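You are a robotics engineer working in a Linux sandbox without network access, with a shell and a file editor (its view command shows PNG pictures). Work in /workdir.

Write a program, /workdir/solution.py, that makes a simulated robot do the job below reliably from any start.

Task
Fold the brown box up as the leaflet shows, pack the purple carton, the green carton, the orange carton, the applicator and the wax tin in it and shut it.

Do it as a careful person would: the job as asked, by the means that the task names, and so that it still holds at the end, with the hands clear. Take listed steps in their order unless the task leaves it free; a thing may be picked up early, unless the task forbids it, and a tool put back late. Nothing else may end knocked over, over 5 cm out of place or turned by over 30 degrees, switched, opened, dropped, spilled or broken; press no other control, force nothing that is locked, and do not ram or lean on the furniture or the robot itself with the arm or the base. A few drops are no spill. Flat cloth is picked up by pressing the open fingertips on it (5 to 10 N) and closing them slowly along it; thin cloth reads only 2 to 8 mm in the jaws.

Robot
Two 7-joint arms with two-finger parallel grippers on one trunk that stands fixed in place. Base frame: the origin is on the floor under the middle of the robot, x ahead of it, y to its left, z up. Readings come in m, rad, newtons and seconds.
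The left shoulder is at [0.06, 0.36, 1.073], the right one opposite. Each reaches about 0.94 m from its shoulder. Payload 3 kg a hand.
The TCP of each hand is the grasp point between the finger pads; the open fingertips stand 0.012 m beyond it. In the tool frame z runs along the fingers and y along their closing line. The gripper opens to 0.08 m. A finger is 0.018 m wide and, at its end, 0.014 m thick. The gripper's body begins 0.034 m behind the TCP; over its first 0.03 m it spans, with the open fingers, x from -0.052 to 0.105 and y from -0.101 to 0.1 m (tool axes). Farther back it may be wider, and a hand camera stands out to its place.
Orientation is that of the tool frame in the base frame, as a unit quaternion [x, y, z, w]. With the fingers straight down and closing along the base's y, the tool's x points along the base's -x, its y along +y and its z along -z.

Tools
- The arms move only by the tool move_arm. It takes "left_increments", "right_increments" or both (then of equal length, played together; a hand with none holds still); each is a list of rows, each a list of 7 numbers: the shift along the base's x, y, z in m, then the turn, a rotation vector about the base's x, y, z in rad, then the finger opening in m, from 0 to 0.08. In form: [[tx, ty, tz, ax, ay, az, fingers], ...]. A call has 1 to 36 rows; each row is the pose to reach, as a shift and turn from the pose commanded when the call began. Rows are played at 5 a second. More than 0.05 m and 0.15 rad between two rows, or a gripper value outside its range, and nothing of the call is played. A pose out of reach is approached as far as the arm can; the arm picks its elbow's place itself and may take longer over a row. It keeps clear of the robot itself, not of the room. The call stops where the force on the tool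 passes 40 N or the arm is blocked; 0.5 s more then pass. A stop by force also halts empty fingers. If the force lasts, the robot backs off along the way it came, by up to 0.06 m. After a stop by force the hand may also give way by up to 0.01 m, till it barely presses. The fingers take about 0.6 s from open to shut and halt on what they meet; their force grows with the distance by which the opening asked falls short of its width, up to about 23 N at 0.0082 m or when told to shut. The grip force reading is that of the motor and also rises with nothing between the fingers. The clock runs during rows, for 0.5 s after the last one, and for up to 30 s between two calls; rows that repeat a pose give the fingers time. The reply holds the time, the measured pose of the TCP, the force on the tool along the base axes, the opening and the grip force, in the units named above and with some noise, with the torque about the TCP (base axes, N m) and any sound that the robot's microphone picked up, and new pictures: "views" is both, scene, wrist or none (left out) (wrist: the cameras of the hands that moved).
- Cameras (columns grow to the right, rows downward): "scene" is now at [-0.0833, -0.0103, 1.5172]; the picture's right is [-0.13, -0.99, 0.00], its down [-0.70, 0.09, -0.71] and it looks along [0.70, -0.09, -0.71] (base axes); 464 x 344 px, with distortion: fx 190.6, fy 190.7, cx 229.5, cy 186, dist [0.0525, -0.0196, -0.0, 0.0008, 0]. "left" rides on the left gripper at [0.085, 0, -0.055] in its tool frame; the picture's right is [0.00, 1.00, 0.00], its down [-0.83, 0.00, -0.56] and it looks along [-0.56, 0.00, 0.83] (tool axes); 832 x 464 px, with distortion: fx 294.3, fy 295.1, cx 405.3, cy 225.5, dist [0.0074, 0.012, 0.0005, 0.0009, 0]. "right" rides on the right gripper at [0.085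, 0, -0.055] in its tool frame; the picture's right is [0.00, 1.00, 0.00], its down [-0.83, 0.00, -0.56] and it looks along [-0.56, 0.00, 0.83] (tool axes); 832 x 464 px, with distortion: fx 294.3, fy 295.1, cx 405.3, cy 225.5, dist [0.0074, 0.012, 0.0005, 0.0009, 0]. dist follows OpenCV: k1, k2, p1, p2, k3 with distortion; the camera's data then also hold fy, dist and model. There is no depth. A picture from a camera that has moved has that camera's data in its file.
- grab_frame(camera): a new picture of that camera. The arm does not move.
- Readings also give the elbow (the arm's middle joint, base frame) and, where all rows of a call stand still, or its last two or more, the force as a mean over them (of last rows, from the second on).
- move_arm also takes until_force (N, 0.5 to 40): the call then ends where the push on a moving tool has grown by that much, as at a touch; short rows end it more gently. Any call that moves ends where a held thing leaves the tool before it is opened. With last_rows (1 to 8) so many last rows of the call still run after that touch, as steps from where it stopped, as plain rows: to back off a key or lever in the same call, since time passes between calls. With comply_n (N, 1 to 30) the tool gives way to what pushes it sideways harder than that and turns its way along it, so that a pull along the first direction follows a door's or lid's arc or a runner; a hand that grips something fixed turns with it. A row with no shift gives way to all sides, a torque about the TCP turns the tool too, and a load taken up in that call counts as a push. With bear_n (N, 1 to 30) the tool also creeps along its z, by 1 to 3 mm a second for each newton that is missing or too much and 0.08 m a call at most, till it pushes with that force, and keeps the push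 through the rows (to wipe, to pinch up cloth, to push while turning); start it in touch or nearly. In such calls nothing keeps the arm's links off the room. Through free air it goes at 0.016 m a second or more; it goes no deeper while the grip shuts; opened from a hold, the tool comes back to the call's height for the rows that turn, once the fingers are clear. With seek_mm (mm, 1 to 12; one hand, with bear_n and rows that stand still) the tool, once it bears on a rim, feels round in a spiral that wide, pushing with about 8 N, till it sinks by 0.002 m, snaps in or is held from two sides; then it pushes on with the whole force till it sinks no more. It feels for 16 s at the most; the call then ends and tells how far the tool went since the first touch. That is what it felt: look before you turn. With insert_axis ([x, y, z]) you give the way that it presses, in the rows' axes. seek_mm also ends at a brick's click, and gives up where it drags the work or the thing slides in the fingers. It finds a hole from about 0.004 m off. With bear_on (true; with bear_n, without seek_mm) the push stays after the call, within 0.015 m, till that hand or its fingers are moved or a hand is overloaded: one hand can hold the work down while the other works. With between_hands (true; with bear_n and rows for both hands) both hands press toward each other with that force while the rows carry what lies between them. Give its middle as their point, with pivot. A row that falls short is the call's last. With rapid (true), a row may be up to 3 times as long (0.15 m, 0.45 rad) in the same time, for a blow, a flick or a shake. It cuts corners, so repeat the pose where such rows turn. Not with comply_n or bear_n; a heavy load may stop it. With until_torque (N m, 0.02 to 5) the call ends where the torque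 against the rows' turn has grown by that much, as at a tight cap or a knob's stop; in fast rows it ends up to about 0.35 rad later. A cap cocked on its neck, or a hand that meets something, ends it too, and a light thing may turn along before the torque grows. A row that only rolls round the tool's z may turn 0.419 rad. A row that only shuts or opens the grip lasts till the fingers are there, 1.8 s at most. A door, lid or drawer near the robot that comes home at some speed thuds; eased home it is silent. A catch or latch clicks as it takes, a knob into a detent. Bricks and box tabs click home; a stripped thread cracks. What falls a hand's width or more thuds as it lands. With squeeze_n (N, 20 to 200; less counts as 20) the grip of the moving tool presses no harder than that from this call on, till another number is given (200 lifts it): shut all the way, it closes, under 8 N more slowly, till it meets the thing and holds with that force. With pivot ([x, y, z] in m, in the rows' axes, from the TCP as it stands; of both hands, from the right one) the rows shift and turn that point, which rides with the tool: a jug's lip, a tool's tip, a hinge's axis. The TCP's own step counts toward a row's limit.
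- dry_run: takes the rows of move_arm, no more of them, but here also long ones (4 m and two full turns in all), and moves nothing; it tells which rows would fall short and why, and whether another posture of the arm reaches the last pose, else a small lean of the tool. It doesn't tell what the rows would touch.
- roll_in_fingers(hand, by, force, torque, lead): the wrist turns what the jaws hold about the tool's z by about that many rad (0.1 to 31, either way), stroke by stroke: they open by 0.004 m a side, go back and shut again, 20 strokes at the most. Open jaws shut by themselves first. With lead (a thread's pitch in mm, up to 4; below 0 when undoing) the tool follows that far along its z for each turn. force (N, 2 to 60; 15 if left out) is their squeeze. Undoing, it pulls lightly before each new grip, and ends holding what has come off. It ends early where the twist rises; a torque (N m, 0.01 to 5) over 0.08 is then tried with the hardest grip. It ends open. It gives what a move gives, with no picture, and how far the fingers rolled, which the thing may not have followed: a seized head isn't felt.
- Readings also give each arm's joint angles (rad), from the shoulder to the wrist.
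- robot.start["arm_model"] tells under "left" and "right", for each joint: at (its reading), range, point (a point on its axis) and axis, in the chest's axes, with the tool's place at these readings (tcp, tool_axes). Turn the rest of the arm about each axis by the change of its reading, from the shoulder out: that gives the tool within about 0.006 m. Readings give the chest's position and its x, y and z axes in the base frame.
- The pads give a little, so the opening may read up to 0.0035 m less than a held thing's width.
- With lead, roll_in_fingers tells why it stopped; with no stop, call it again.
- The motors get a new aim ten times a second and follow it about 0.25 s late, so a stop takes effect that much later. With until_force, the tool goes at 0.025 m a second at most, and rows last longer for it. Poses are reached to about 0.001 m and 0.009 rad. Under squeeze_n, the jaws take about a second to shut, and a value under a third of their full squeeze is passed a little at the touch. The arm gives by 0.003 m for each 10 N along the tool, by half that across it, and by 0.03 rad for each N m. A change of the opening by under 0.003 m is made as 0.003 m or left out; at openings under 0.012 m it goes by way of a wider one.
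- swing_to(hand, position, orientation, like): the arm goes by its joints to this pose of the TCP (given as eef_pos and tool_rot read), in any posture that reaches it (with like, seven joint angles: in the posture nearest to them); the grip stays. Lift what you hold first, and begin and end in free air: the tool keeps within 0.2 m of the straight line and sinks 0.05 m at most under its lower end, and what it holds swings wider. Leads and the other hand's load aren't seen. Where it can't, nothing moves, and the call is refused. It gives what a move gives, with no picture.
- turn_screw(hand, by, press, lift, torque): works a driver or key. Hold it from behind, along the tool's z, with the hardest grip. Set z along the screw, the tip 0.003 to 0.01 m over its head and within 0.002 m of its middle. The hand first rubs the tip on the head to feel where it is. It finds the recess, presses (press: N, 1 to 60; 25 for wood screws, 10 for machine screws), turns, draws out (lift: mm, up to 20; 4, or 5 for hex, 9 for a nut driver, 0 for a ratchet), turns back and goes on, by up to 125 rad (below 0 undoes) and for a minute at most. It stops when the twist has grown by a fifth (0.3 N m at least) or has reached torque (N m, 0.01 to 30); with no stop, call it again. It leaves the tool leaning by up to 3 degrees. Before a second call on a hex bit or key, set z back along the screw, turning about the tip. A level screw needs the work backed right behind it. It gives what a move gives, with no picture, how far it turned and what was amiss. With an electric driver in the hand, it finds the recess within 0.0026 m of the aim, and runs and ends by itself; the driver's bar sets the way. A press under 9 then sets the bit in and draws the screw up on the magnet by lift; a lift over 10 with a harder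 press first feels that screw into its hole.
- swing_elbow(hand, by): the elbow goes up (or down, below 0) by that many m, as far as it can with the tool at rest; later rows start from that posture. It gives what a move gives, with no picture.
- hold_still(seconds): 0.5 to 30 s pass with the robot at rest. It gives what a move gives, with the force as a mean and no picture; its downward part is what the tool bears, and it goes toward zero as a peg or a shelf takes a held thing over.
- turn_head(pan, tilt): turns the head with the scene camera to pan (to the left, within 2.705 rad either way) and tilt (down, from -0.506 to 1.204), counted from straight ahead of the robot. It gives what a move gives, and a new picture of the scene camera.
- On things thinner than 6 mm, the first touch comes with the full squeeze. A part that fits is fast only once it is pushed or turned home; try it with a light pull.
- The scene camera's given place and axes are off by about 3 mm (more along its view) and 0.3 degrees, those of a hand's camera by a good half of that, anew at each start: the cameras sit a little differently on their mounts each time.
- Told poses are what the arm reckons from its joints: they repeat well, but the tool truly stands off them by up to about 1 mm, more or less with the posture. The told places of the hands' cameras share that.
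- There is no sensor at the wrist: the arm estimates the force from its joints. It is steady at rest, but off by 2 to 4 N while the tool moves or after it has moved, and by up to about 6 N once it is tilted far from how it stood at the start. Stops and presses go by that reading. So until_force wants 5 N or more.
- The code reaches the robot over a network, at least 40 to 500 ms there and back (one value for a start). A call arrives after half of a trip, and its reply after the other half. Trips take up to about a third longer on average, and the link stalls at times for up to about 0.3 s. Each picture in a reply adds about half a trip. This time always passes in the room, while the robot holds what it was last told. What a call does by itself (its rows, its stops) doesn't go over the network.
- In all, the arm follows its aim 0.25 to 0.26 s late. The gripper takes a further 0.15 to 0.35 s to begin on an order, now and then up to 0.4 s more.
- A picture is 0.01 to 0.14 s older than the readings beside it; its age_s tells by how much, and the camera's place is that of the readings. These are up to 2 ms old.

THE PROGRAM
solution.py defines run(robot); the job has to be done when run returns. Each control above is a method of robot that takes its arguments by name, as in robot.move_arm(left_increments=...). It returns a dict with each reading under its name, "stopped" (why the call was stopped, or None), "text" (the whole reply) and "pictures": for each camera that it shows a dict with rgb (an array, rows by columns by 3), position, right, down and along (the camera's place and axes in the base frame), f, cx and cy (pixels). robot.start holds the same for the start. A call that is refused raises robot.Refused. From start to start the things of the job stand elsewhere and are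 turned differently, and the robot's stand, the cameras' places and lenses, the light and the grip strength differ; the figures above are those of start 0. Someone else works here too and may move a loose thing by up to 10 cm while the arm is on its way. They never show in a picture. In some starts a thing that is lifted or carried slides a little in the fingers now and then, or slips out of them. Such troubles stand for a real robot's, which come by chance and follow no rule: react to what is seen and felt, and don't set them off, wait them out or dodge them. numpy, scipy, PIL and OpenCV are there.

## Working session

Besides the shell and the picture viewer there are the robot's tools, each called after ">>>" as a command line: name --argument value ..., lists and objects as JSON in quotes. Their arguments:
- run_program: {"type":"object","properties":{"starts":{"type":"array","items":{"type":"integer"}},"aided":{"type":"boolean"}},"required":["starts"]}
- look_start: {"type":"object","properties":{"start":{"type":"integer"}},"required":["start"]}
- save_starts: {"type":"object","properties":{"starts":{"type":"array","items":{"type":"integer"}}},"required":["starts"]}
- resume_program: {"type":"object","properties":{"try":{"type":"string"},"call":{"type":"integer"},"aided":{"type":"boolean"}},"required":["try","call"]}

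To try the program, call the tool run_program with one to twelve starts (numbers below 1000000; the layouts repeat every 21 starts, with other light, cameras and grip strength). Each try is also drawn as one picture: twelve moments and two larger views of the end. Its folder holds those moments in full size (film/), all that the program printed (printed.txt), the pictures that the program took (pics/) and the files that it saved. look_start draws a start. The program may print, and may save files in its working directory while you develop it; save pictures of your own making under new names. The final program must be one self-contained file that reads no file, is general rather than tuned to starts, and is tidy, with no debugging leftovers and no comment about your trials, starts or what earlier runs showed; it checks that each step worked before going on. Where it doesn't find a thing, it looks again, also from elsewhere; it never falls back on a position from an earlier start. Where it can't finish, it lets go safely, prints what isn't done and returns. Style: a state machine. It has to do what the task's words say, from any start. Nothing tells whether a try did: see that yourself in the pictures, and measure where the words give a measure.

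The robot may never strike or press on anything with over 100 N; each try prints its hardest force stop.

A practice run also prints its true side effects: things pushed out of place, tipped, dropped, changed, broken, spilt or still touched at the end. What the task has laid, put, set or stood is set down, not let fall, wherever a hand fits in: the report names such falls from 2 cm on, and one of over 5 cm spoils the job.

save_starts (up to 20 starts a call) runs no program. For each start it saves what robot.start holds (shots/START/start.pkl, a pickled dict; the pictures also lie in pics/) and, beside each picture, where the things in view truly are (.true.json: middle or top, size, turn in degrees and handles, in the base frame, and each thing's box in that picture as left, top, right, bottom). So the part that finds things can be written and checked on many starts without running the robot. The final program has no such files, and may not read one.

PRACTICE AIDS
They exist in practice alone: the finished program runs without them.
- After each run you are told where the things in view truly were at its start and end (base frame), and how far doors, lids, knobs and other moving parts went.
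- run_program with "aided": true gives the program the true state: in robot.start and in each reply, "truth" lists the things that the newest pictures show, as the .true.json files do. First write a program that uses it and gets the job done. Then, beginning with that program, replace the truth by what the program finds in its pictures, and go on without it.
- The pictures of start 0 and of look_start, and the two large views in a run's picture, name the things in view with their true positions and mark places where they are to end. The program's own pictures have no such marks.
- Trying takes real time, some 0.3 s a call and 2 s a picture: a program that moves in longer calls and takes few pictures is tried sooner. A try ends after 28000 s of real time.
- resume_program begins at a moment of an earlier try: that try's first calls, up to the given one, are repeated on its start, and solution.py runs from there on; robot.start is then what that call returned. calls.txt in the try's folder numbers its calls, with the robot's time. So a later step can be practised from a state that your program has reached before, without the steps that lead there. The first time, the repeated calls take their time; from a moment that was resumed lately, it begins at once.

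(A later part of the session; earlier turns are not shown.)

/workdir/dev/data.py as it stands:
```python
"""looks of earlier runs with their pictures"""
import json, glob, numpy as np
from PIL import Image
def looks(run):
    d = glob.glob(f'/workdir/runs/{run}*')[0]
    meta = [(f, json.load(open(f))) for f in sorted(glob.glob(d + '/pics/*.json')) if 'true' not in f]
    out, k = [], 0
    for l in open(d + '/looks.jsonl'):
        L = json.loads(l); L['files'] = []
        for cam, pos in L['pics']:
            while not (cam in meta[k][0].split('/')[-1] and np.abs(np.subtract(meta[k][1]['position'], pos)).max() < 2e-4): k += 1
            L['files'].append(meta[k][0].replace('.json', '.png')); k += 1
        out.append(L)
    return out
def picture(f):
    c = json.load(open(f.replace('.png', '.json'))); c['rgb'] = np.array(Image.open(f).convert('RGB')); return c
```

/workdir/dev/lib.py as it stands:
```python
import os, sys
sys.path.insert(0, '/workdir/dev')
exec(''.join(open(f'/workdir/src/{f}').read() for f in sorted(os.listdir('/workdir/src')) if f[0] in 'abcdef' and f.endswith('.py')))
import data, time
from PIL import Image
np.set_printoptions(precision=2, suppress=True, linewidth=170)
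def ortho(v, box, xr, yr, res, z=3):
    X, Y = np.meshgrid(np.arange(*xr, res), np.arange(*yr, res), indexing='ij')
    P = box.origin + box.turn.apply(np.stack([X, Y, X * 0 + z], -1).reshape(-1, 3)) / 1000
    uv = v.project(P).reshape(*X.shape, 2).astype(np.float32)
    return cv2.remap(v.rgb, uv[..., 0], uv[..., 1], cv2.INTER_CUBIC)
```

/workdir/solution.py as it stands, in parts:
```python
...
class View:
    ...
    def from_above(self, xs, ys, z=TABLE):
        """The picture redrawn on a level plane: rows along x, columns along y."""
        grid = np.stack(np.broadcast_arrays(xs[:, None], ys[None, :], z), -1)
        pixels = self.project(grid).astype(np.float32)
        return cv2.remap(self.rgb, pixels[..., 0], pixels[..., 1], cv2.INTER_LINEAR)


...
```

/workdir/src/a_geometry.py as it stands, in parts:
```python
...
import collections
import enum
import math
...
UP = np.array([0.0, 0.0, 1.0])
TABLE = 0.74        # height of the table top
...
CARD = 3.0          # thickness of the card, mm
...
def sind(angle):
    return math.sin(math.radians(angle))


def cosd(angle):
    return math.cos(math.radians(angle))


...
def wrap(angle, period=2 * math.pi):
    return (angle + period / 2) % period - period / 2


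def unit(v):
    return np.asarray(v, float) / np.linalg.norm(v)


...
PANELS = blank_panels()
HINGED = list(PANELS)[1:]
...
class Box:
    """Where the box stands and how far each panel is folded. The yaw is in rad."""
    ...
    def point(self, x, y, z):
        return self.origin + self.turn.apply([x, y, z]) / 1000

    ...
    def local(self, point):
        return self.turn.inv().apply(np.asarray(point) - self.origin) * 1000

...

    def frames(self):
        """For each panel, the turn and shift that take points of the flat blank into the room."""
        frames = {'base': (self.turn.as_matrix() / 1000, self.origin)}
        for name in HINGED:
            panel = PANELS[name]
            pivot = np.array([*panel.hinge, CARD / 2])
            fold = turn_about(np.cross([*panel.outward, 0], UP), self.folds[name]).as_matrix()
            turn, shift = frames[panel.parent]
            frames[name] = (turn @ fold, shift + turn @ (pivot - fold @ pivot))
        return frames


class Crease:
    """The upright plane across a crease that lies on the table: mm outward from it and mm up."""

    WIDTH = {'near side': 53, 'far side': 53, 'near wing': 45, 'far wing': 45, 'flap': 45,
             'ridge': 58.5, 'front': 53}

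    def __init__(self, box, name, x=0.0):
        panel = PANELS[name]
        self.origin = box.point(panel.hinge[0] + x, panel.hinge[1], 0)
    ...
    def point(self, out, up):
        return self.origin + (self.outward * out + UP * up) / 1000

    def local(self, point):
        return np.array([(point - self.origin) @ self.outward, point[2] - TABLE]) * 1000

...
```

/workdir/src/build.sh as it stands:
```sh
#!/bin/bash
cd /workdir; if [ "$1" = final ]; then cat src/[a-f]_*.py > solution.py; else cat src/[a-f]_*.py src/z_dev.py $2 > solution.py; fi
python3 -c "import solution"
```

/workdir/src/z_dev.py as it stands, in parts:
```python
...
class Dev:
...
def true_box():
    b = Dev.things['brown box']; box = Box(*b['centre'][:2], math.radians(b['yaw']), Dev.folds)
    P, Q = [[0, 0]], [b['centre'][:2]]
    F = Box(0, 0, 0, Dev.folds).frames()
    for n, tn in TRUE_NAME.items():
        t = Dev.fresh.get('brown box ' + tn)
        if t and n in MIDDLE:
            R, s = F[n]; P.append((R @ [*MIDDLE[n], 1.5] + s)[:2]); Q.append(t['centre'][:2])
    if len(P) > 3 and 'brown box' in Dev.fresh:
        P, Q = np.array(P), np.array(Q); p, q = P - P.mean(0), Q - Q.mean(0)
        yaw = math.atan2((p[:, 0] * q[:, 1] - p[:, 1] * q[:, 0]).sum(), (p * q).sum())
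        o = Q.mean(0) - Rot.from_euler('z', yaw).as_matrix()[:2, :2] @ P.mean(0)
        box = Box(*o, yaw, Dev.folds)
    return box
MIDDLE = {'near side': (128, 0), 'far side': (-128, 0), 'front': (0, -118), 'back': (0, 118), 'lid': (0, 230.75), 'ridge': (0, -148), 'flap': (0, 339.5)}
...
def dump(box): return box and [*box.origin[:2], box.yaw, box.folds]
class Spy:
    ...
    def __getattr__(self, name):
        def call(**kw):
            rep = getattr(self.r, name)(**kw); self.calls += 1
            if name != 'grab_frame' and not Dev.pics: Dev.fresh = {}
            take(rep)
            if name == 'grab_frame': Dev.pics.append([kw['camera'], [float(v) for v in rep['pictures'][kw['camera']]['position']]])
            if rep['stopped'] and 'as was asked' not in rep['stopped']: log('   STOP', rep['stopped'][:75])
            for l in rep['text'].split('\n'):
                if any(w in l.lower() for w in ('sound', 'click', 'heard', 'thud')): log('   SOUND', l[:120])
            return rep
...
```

View /workdir/tmp/a.png

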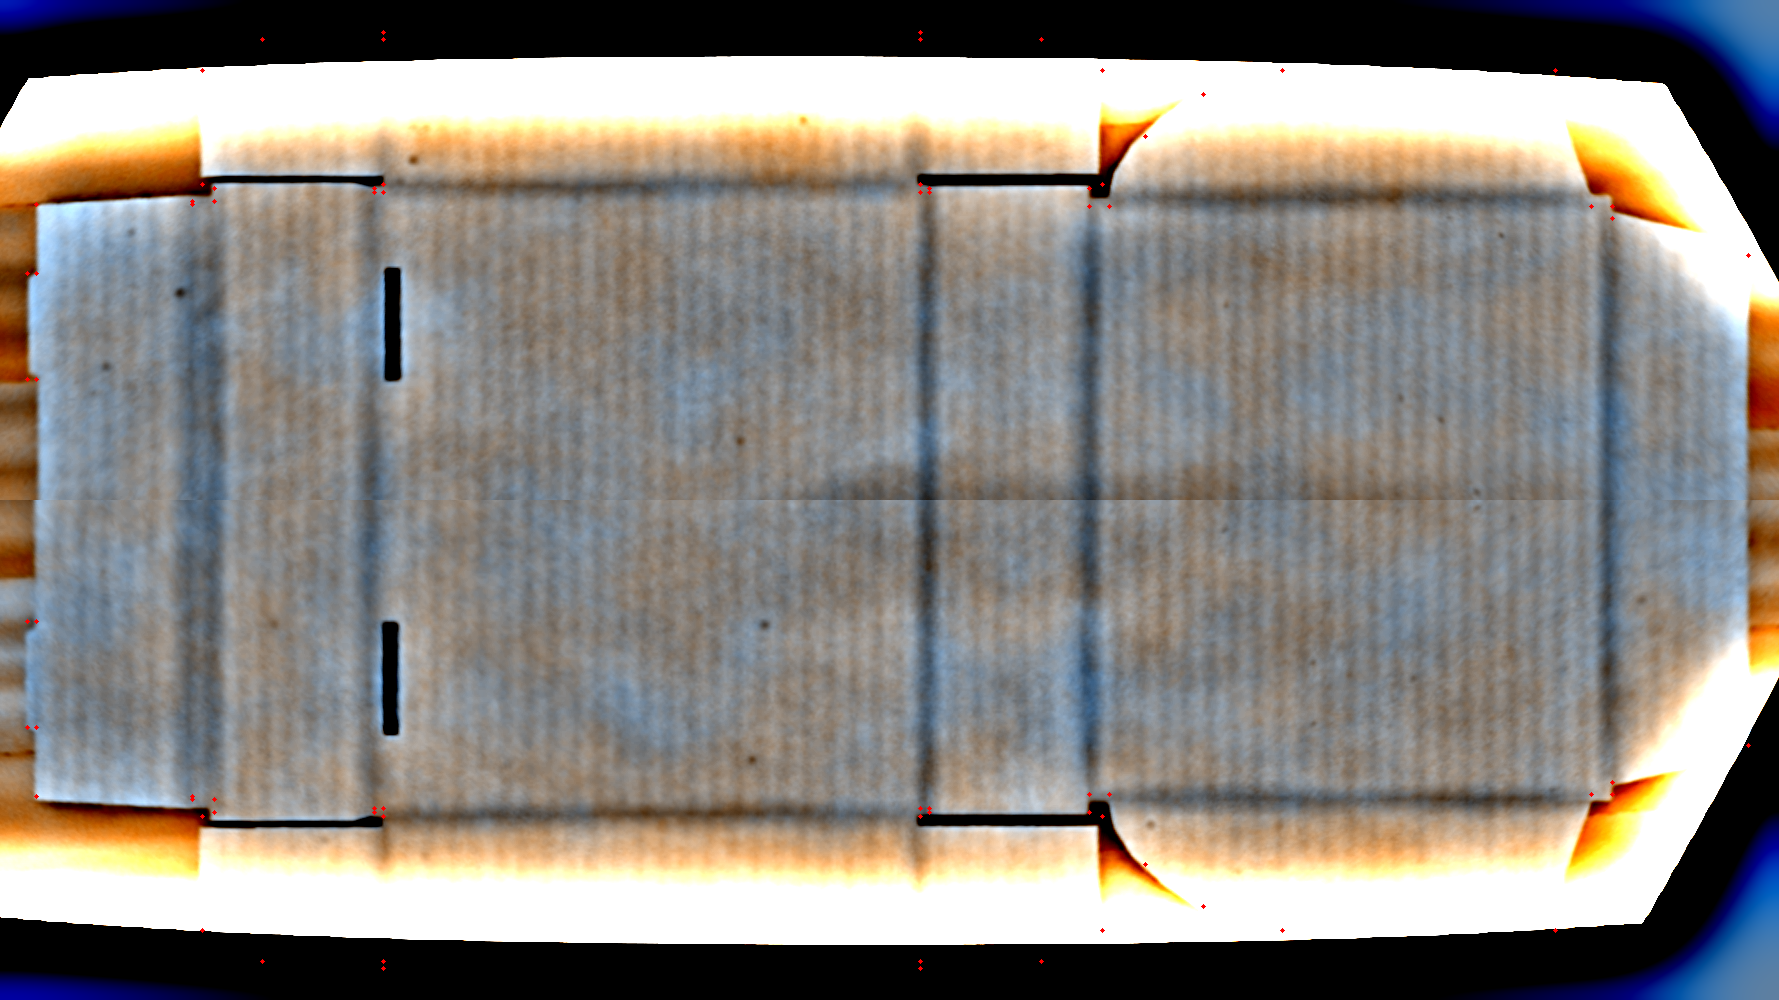

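```bash
cd /workdir; cp src/c_eyes.py keep/c_eyes_old.py; python3 - <<'E'
p='src/a_geometry.py'; s=open(p).read()
a=s.index("    def frames(self):"); b=s.index("class Crease:")
s=s[:a].rstrip()+'''

    def top(self):
        """The height of the box's highest point."""
        frames = panel_frames(self.folds)
        return TABLE + max((np.array(PANELS[name].outline) @ turn[0, 2, :2] + shift[0, 2]).max()
                           for name, (turn, shift) in frames.items()) / 1000


def panel_frames(folds):
    """The turns and shifts that take each panel from the flat blank to the folded box.

    A fold may be an array of angles; all turns and shifts are stacks.
    """
    frames = {'base': (np.eye(3)[None], np.zeros((1, 3)))}
    for name in HINGED:
        panel = PANELS[name]
        pivot = np.array([*panel.hinge, CARD / 2])
        fold = Rot.from_rotvec(np.outer(np.radians(folds[name]), np.cross([*panel.outward, 0], UP))).as_matrix()
        turn, shift = frames[panel.parent]
        frames[name] = (turn @ fold, shift + (turn @ (pivot - fold @ pivot)[..., None])[..., 0])
    return frames


'''+s[b:]
open(p,'w').write(s)
p='src/z_dev.py'; s=open(p).read()
s=s.replace("F = Box(0, 0, 0, Dev.folds).frames()","F = panel_frames(Dev.folds)").replace("P.append((R @ [*MIDDLE[n], 1.5] + s)[:2])","P.append((R[0] @ [*MIDDLE[n], 1.5] + s[0])[:2] / 1000)")
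open(p,'w').write(s)
E
cat > src/c_eyes.py <<'E'


# ---------------------------------------------------------------------------- pictures

STEP, LINE = 0, 1       # the kinds of mark: a step in colour, a dark line
DIRECTIONS = 12


class View:
    """A picture with the pose of its camera. The mount is the camera's error: m and rad, in its own axes."""

    FINGER = np.array([(0.34, 0.24), (0.64, 0.24), (1.3, 0.9), (0.55, 0.9), (0.34, 0.56)])

    def __init__(self, picture, mount=np.zeros(6)):
        self.told = np.array(picture['position'], float), np.array([picture[k] for k in ('right', 'down', 'along')], float)
        self.lens = np.array([[picture['f'], 0, picture['cx']], [0, picture['fy'], picture['cy']], [0, 0, 1]])
        self.rgb, inside = (cv2.undistort(image, self.lens, np.array(picture['dist'], float))
                            for image in (picture['rgb'], np.full(picture['rgb'].shape[:2], 255, np.uint8)))
        for side in (-1, 1):
            finger = self.FINGER * [side, 1] * self.lens.diagonal()[:2] + self.lens[:2, 2]
            cv2.fillPoly(inside, [finger.astype(np.int32)], 0)
        self.free = cv2.erode(inside, np.ones((9, 9)), borderValue=0) > 250
        self.remount(mount)

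    def remount(self, mount):
        position, axes = self.told
        self.position, self.axes = position + mount[:3] @ axes, Rot.from_rotvec(mount[3:]).as_matrix() @ axes

    def project(self, points):
        seen = (points - self.position) @ (self.lens @ self.axes).T
        return seen[..., :2] / np.maximum(seen[..., 2:], 1e-3)

    def from_above(self, xs, ys, z=TABLE):
        """The picture redrawn on a level plane: rows along x, columns along y."""
        grid = np.stack(np.broadcast_arrays(xs[:, None], ys[None, :], z), -1)
        pixels = self.project(grid).astype(np.float32)
        return cv2.remap(self.rgb, pixels[..., 0], pixels[..., 1], cv2.INTER_LINEAR)

    @functools.cached_property
    def marks(self):
        """How much each pixel looks like a mark, by kind and direction: sharp maps and spread ones."""
        log = np.log(self.rgb.astype(np.float32) + 12)
        hue, saturation, value = cv2.split(cv2.cvtColor(cv2.blur(self.rgb, (5, 5)), cv2.COLOR_RGB2HSV))
        brown = (self.free & (hue > 5) & (hue < 30) & (saturation > 35) & (value > 50))[::3, ::3]
        brown = brown if brown.sum() > 500 else self.free[::3, ::3]
        sharp, spread = np.zeros((2, 2, DIRECTIONS, *self.free.shape), np.float32)
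        x, y = np.meshgrid(np.arange(-12, 13), np.arange(-12, 13))
        for k in range(DIRECTIONS):
            c, s = cosd(180 * k / DIRECTIONS), sind(180 * k / DIRECTIONS)
            along, across = x * c + y * s, y * c - x * s

            def bell(width, length=P_LEN):
                weights = np.exp(-0.5 * (across / width) ** 2 - 0.5 * (along / length) ** 2).astype(np.float32)
                return weights / weights.sum()

            steps = cv2.filter2D(log, -1, across * (bell(P_W1) / P_W1 ** 2 - P_DOG * bell(2.2) / 2.2 ** 2))
            usual = steps[::3, ::3][brown]
            size = np.linalg.norm(usual, axis=1)
            noise = np.linalg.cholesky(np.cov(usual[size < np.percentile(size, 90)].T) + np.eye(3) * P_FLOOR ** 2)
            step = (cv2.transform(steps, np.linalg.inv(noise)) ** 2).sum(2) / P_K ** 2
            line = np.maximum(cv2.filter2D(log[..., 1], -1, bell(P_L2) - bell(P_L1)), 0) ** 2 / P_LK ** 2
            for kind, strength in ((STEP, step), (LINE, line)):
                mark = strength ** P_POW
                mark = np.log1p(np.minimum(strength, P_CAP)) if P_LOG else mark / (1 + mark)
                sharp[kind, k] = (mark - cv2.filter2D(mark, -1, bell(4.5, 2))) * self.free
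                wide = cv2.dilate(sharp[kind, k], np.ones((5, 5)))
                spread[kind, k] = (wide - cv2.blur(wide, (25, 25))) * self.free
        return sharp, spread

    def match(self, points, tangents, kinds, spread=False):
        """How well marks at these places in the room fit the picture."""
        pixels = self.project(points)
        run = self.project(points + 0.002 * tangents) - pixels
        direction = np.rint(np.arctan2(run[..., 1], run[..., 0]) * DIRECTIONS / math.pi) % DIRECTIONS
        height, width = self.free.shape
        rows = np.clip(pixels[..., 1], 0, height - 1) + (kinds * DIRECTIONS + direction) * height
        maps = self.marks[spread].reshape(-1, width)
        return cv2.remap(maps, *(np.atleast_2d(a).astype(np.float32) for a in (pixels[..., 0], rows)), cv2.INTER_LINEAR)

    def shows(self, points):
        column, row = np.moveaxis(np.clip(self.project(points), 0, np.array(self.free.shape[::-1]) - 1).astype(int), -1, 0)
        return self.free[row, column]


P_LEN, P_W1, P_DOG, P_FLOOR, P_K, P_L1, P_L2, P_LK, P_POW, P_CAP, P_LOG = 5, 0.8, 0.7, 0.0004, 3.0, 1.6, 4.0, 0.012, 1, 30, 1


# ---------------------------------------------------------------------------- the box in the pictures

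Marks = collections.namedtuple('Marks', 'points tangents kinds shown')


def pieces(start, end):
    """The middles and directions of short pieces of a line in the flat blank."""
    run = np.subtract(end, start)
    count = max(1, round(np.linalg.norm(run) / 13))
    shares = (np.arange(count) + 0.5) / count
    return [(*(start + share * run), *unit(run)) for share in shares if np.linalg.norm(run) > 6]


def blank_lines():
    """For each panel, the pieces of its cut edges, of its crease and of its slots."""
    lines = {}
    for name, panel in PANELS.items():
        children = [child.outline for child in PANELS.values() if child.parent == name]
        cuts = []
        for start, end in zip(panel.outline, panel.outline[1:]):
            for piece in pieces(start, end):
                inside = (cv2.pointPolygonTest(np.float32(child), piece[:2], True) for child in children)
                if name != 'base' and max(inside, default=-9) < -1:
                    cuts.append(piece)
        crease = pieces(panel.outline[-1], panel.outline[0]) if panel.parent else []
        slots = pieces((38, -85.3), (75, -85.3)) + pieces((-38, -85.3), (-75, -85.3)) if name == 'base' else []
        lines[name] = [np.array(found).reshape(-1, 4) for found in (cuts, crease, slots)]
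    return lines


LINES = blank_lines()


def hidden(points, eye, frames):
    """Which of the points lie behind a panel, seen from the eye."""
    behind = np.zeros(points.shape[:2], bool)
    for name, (turn, shift) in frames.items():
        source, target = ((p - shift[:, None]) @ turn - [0, 0, CARD / 2] for p in (eye, points))
        share = target[..., 2:] / (target[..., 2:] - source[..., 2:] + 1e-9)
        hit = (target + share * (source - target))[..., :2]
        corners = cv2.convexHull(np.float32(PANELS[name].outline))[:, 0]
        inward = (np.roll(corners, -1, 0) - corners) @ [[0, 1], [-1, 0]]
        within = (hit @ inward.T > (corners * inward).sum(1)).all(-1)
        behind |= within & (share[..., 0] > 0) & (share[..., 0] < 1) & (np.abs(target[..., 2]) > 2.2)
    return behind


def box_marks(folds, names, eye):
    """The marks that these panels leave in a picture taken from the eye, all in the box's axes."""
    frames, parts = panel_frames(folds), []
    count = max(np.size(fold) for fold in folds.values())

    def add(lines, height, kind, shown, inward=0.0):
        flat = np.column_stack([lines[:, :2], np.full(len(lines), height)]) - inward
        points = np.broadcast_to(flat @ np.swapaxes(turn, 1, 2) + shift[:, None], (count, len(lines), 3))
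        tangents = np.broadcast_to(lines[:, 2:] @ np.swapaxes(turn, 1, 2)[:, :2], points.shape)
        parts.append((points, tangents, np.full((1, len(lines)), kind), np.broadcast_to(shown, points.shape[:2])))

    for name in names:
        (turn, shift), (cuts, crease, slots), panel = frames[name], LINES[name], PANELS[name]
        source = (eye - shift[:, None]) @ turn
        inner_face = source[..., 2] > CARD / 2
        middle = np.mean(panel.outline, 0)
        normals = cuts[:, [3, 2]] * [1, -1]
        normals *= np.sign(((cuts[:, :2] - middle) * normals).sum(1, keepdims=True))
        sight = source - np.column_stack([cuts[:, :2], np.zeros(len(cuts))])
        cut_face = (sight[..., :2] * normals).sum(-1) > 0.3 * np.linalg.norm(sight, axis=-1)
        add(cuts, CARD, STEP, inner_face | cut_face)
        add(cuts, 0, STEP, ~inner_face | cut_face)
        add(slots, CARD - 1, LINE, inner_face)
        if panel.parent:
            fold = np.reshape(folds[name], (-1, 1))
            corner = np.tan(np.radians(np.minimum(fold, 100) / 2))[..., None] * CARD / 2 * [*panel.outward, 0]
            add(crease, CARD, LINE, inner_face, -corner)
            add(crease, CARD, STEP, inner_face & (fold > 25), -corner)
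            add(crease, 0, STEP, ~inner_face & (fold > 25), corner / 2)
    points, tangents, kinds, shown = (np.concatenate(part, 1) for part in zip(*parts))
    return Marks(points, tangents, kinds, shown & ~hidden(points, eye, frames))


def family(*names):
    """These panels and all that hang on them."""
    found = list(names)
    for name in HINGED:
        if PANELS[name].parent in found and name not in found:
            found.append(name)
    return found
E
sed -i 's/^import enum$/import enum\nimport functools/' src/a_geometry.py
cat > tmp/v2.py <<'E'
exec(open('/workdir/dev/lib.py').read())
L=data.looks('071_start0'); out=[]
for i,j in ((3,0),(19,1)):
    box=Box(*L[i]['true']); v=View(data.picture(L[i]['files'][j])); t=time.time(); m=v.marks[0]; print(time.time()-t)
    a=np.clip(m[0].max(0)*100,0,255); b=np.clip(m[1].max(0)*100,0,255)
    im=cv2.resize(v.rgb,None,fx=1,fy=1).copy()
    M=box_marks(box.folds,PANELS,box.local(v.position)); print(M.points.shape,M.shown.sum())
    P=box.origin+box.turn.apply(M.points[0])/1000
    for p,k,s in zip(v.project(P),M.kinds[0],M.shown[0]):
        if s: cv2.circle(im,(int(p[0]+.5),int(p[1]+.5)),1,(255,0,0) if k==0 else (0,0,255),-1)
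    out.append(np.hstack([im,np.dstack([a,a,b]).astype(np.uint8)]))
Image.fromarray(np.vstack(out)).save('/workdir/tmp/a.png')
E
python3 tmp/v2.py
```

```text
0.9090385437011719
(1, 835, 3) 365
0.8960216045379639
(1, 835, 3) 470
```

View /workdir/tmp/a.png

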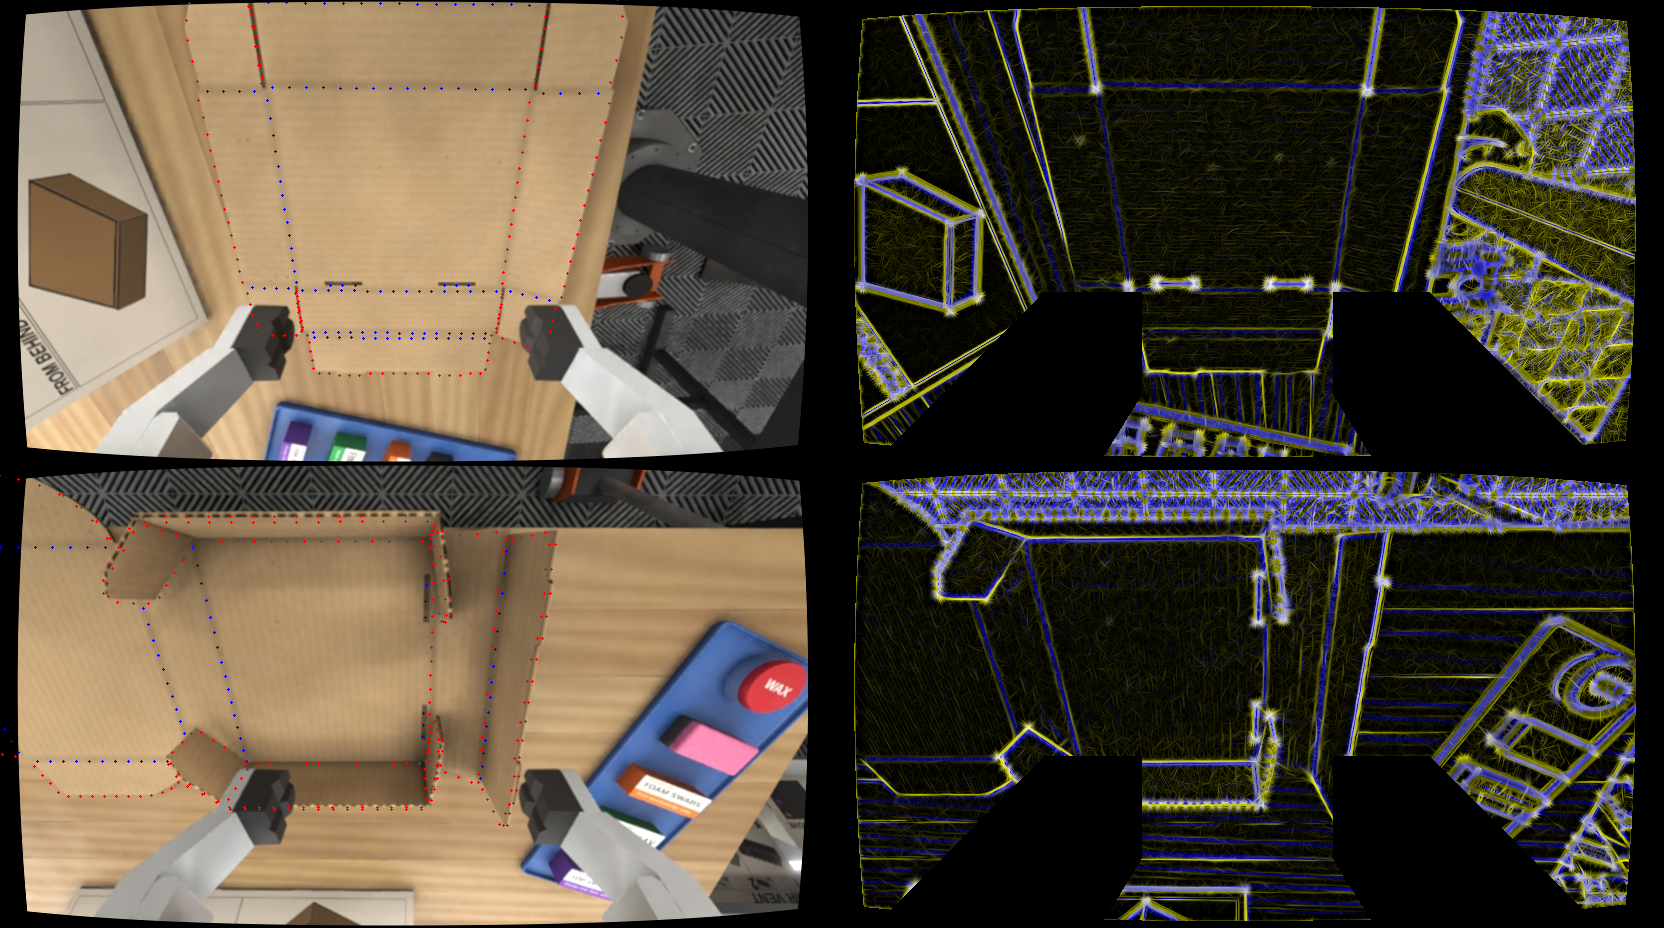

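```bash
cd /workdir; cat >> src/c_eyes.py <<'E'


def climb(score, start, spans, rounds=4):
    """Raises the score by scanning one coordinate after the other, over ever shorter spans."""
    best = np.array(start, float)
    for shrink in 0.55 ** np.arange(rounds):
        for step in np.diag(spans) * shrink / 5:
            best = max((best + k * step for k in (0, -1, 1, -2, 2, -3, 3, -4, 4, -5, 5)), key=score)
    return best


class BoxFit:
    """Lays the box over some views until its edges and creases lie on those in the pictures."""

    def __init__(self, views, box):
        self.views, self.box = views, Box(*box.origin[:2], box.yaw, box.folds)

    def pose(self):
        return np.array([*self.box.origin[:2], self.box.yaw])

    def shown_marks(self, names, every=1):
        found = [box_marks(self.box.folds, names, self.box.local(view.position)) for view in self.views]
        return [[part[marks.shown][::every] for part in marks[:3]] for marks in found]

    def matches(self, marks, poses, spread=False):
        """For each pose (x, y, yaw) of the box, the match of each mark."""
        poses = np.atleast_2d(poses)
        turns = Rot.from_euler('z', -poses[:, 2:]).as_matrix()
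        origins = np.column_stack([poses[:, :2], np.full(len(poses), TABLE)])[:, None]
        return np.hstack([view.match(points @ turns / 1000 + origins, tangents @ turns, kinds, spread)
                          for view, (points, tangents, kinds) in zip(self.views, marks)])

    def search(self, names, reach, swing):
        """Tries all poses within reach (m) and swing of the present one."""
        shifts = np.arange(-reach, reach + 0.001, 0.004)
        grid = np.stack(np.meshgrid(shifts, shifts, [0.0]), -1).reshape(-1, 3) + self.pose()
        marks, peaks = self.shown_marks(names, 3), []
        for turn in np.radians(np.arange(-swing, swing + 0.1, 1.5)):
            scores = self.matches(marks, grid + [0, 0, turn], True).sum(1)
            peaks += [(scores[k], *(grid[k] + [0, 0, turn])) for k in np.argsort(scores)[-2:]]
        marks = self.shown_marks(names)

        def score(pose):
            return self.matches(marks, pose).sum()

        best = max((climb(score, peak[1:], [0.004, 0.004, 0.018]) for peak in sorted(peaks)[-5:]), key=score)
        self.box = Box(*best, self.box.folds)

    def polish(self):
        marks = self.shown_marks(PANELS)
        best = climb(lambda pose: self.matches(marks, pose).sum(), self.pose(), [0.001, 0.001, 0.005], 3)
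        self.box = Box(*best, self.box.folds)

    def calibrate(self, mount):
        """Fits the camera's mount together with the pose, and gives the mount."""
        marks = self.shown_marks(PANELS)

        def score(values):
            for view in self.views:
                view.remount(values[3:])
            return self.matches(marks, values[:3]).sum() - ((values[3:] / 0.003) ** 2).sum()

        best = np.concatenate([self.pose(), mount])
        for _ in range(2):
            best = climb(score, best, [0.004, 0.004, 0.012] + [0.005] * 3 + [0.006] * 3, 5)
        score(best)
        self.box = Box(*best[:3], self.box.folds)
        return best[3:]

    def scan(self, ranges, stiffness=0.0):
        """Tries all combinations of the folds in these ranges (least, most, step)."""
        grids = np.meshgrid(*(np.arange(least, most + step / 2, step) for least, most, step in ranges.values()))
        tried = dict(zip(ranges, (grid.ravel() for grid in grids)))
        scores = -stiffness * sum(np.abs(folds - self.box.folds[name]) for name, folds in tried.items())
        for view in self.views:
            marks = box_marks({**self.box.folds, **tried}, family(*ranges), self.box.local(view.position))
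            turn = self.box.turn.as_matrix().T
            match = view.match(marks.points @ turn / 1000 + self.box.origin, marks.tangents @ turn, marks.kinds)
            scores = scores + (match * marks.shown).sum(1)
        self.box.folds.update({name: float(folds[np.argmax(scores)]) for name, folds in tried.items()})
        return tried, scores

    def quality(self, names):
        """The mean match of the marks that these panels should leave in the pictures."""
        marks = self.shown_marks(names)
        seen = sum(view.shows(self.box.origin + self.box.turn.apply(points) / 1000).sum()
                   for view, (points, _, _) in zip(self.views, marks) if len(points))
        return self.matches(marks, self.pose()).sum() / (seen + 10)
E
python3 - <<'E'
p='/workdir/src/c_eyes.py'; s=open(p).read()
s=s.replace('''        position, axes = self.told
        self.position, self.axes = position + mount[:3] @ axes, Rot.from_rotvec(mount[3:]).as_matrix() @ axes
''','''        position, axes = self.told
        self.axes = Rot.from_rotvec(mount[3:]).as_matrix() @ axes
        self.position = position + mount[:3] @ axes + self.FOCUS * (axes[2] - self.axes[2])
''').replace('''    FINGER = np''','''    FOCUS = 0.27    # the mount's error turns the camera about the point this far ahead
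    FINGER = np''').replace("np.full((1, len(lines)), kind)","np.full(points.shape[:2], kind)")
open(p,'w').write(s)
E
cat > tmp/v3.py <<'E'
exec(open('/workdir/dev/lib.py').read())
import pickle; out={}
for run in ('071_start0','071_start5'):
    L=data.looks(run); tb=Box(*L[1]['true'])
    V=[View(data.picture(f)) for f in L[0]['files']]
    t=time.time(); f=BoxFit(V,Box(.70,-.2,math.pi)); f.search(PANELS,.16,30); print(run,'global',time.time()-t,tb.local(f.box.origin),math.degrees(wrap(f.box.yaw-tb.yaw)),f.quality(PANELS))
    V=[View(data.picture(f)) for f in L[1]['files'] if 'right' in f]
    f=BoxFit(V,f.box); t=time.time(); m=f.calibrate(np.zeros(6)); print('cal',time.time()-t,m*1000,tb.local(f.box.origin),math.degrees(wrap(f.box.yaw-tb.yaw)),f.quality(PANELS))
    out[run]=(m,f.pose())
pickle.dump(out,open('/workdir/tmp/cal.pkl','wb'))
E
python3 tmp/v3.py
```

```text
071_start0 global 4.112578868865967 [ 2.89 -0.81  0.  ] 0.13502981154186403 1.2207982781228055
cal 4.305747032165527 [-0.3   2.4   0.55  2.58  0.4  -1.05] [ 0.   -0.51  0.  ] 0.0772576176221569 1.052884711593878
071_start5 global 3.605919122695923 [-0.88 -1.9   0.  ] 0.07182883916896905 0.9256764015956231
cal 3.905660390853882 [-1.65 -0.47 -2.21 -0.92  2.   -0.24] [0.31 0.56 0.  ] 0.08337623057205794 1.0372637507891413
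```

```bash
cd /workdir; ls; ls src keep dev tmp | head -120; wc -l src/*
```

```text
dev
keep
pics
runs
shots
solution.py
src
start0
tmp
dev:
b.sh
base0.py
base1.py
base2.py
c.py
data.py
exp.py
fold1.py
fold2.py
fold3.py
fold4.py
kin.py
lib.py
lid.py
m.py
mock.py
pack.py
show.py
steps.py
viz.py

keep:
base0.py
base1.py
base2.py
c.py
c_eyes_old.py
exp.py
fold1.py
fold2.py
fold3.py
fold4.py
kin.py
lid.py
m.py
pack.py
src_071
steps.py
viz.py

src:
a_geometry.py
b_arms.py
build.sh
c_eyes.py
d_hands.py
e_pack.py
f_job.py
z_dev.py

tmp:
a.png
all_right.png
all_scene.png
cal.pkl
chroma.py
e.py
f.py
fit.py
lay.py
room.py
t1.py
v1.py
v2.py
v3.py
x1.py
  237 src/a_geometry.py
  158 src/b_arms.py
    3 src/build.sh
  264 src/c_eyes.py
  491 src/d_hands.py
   54 src/e_pack.py
  229 src/f_job.py
  131 src/z_dev.py
 1567 total
```

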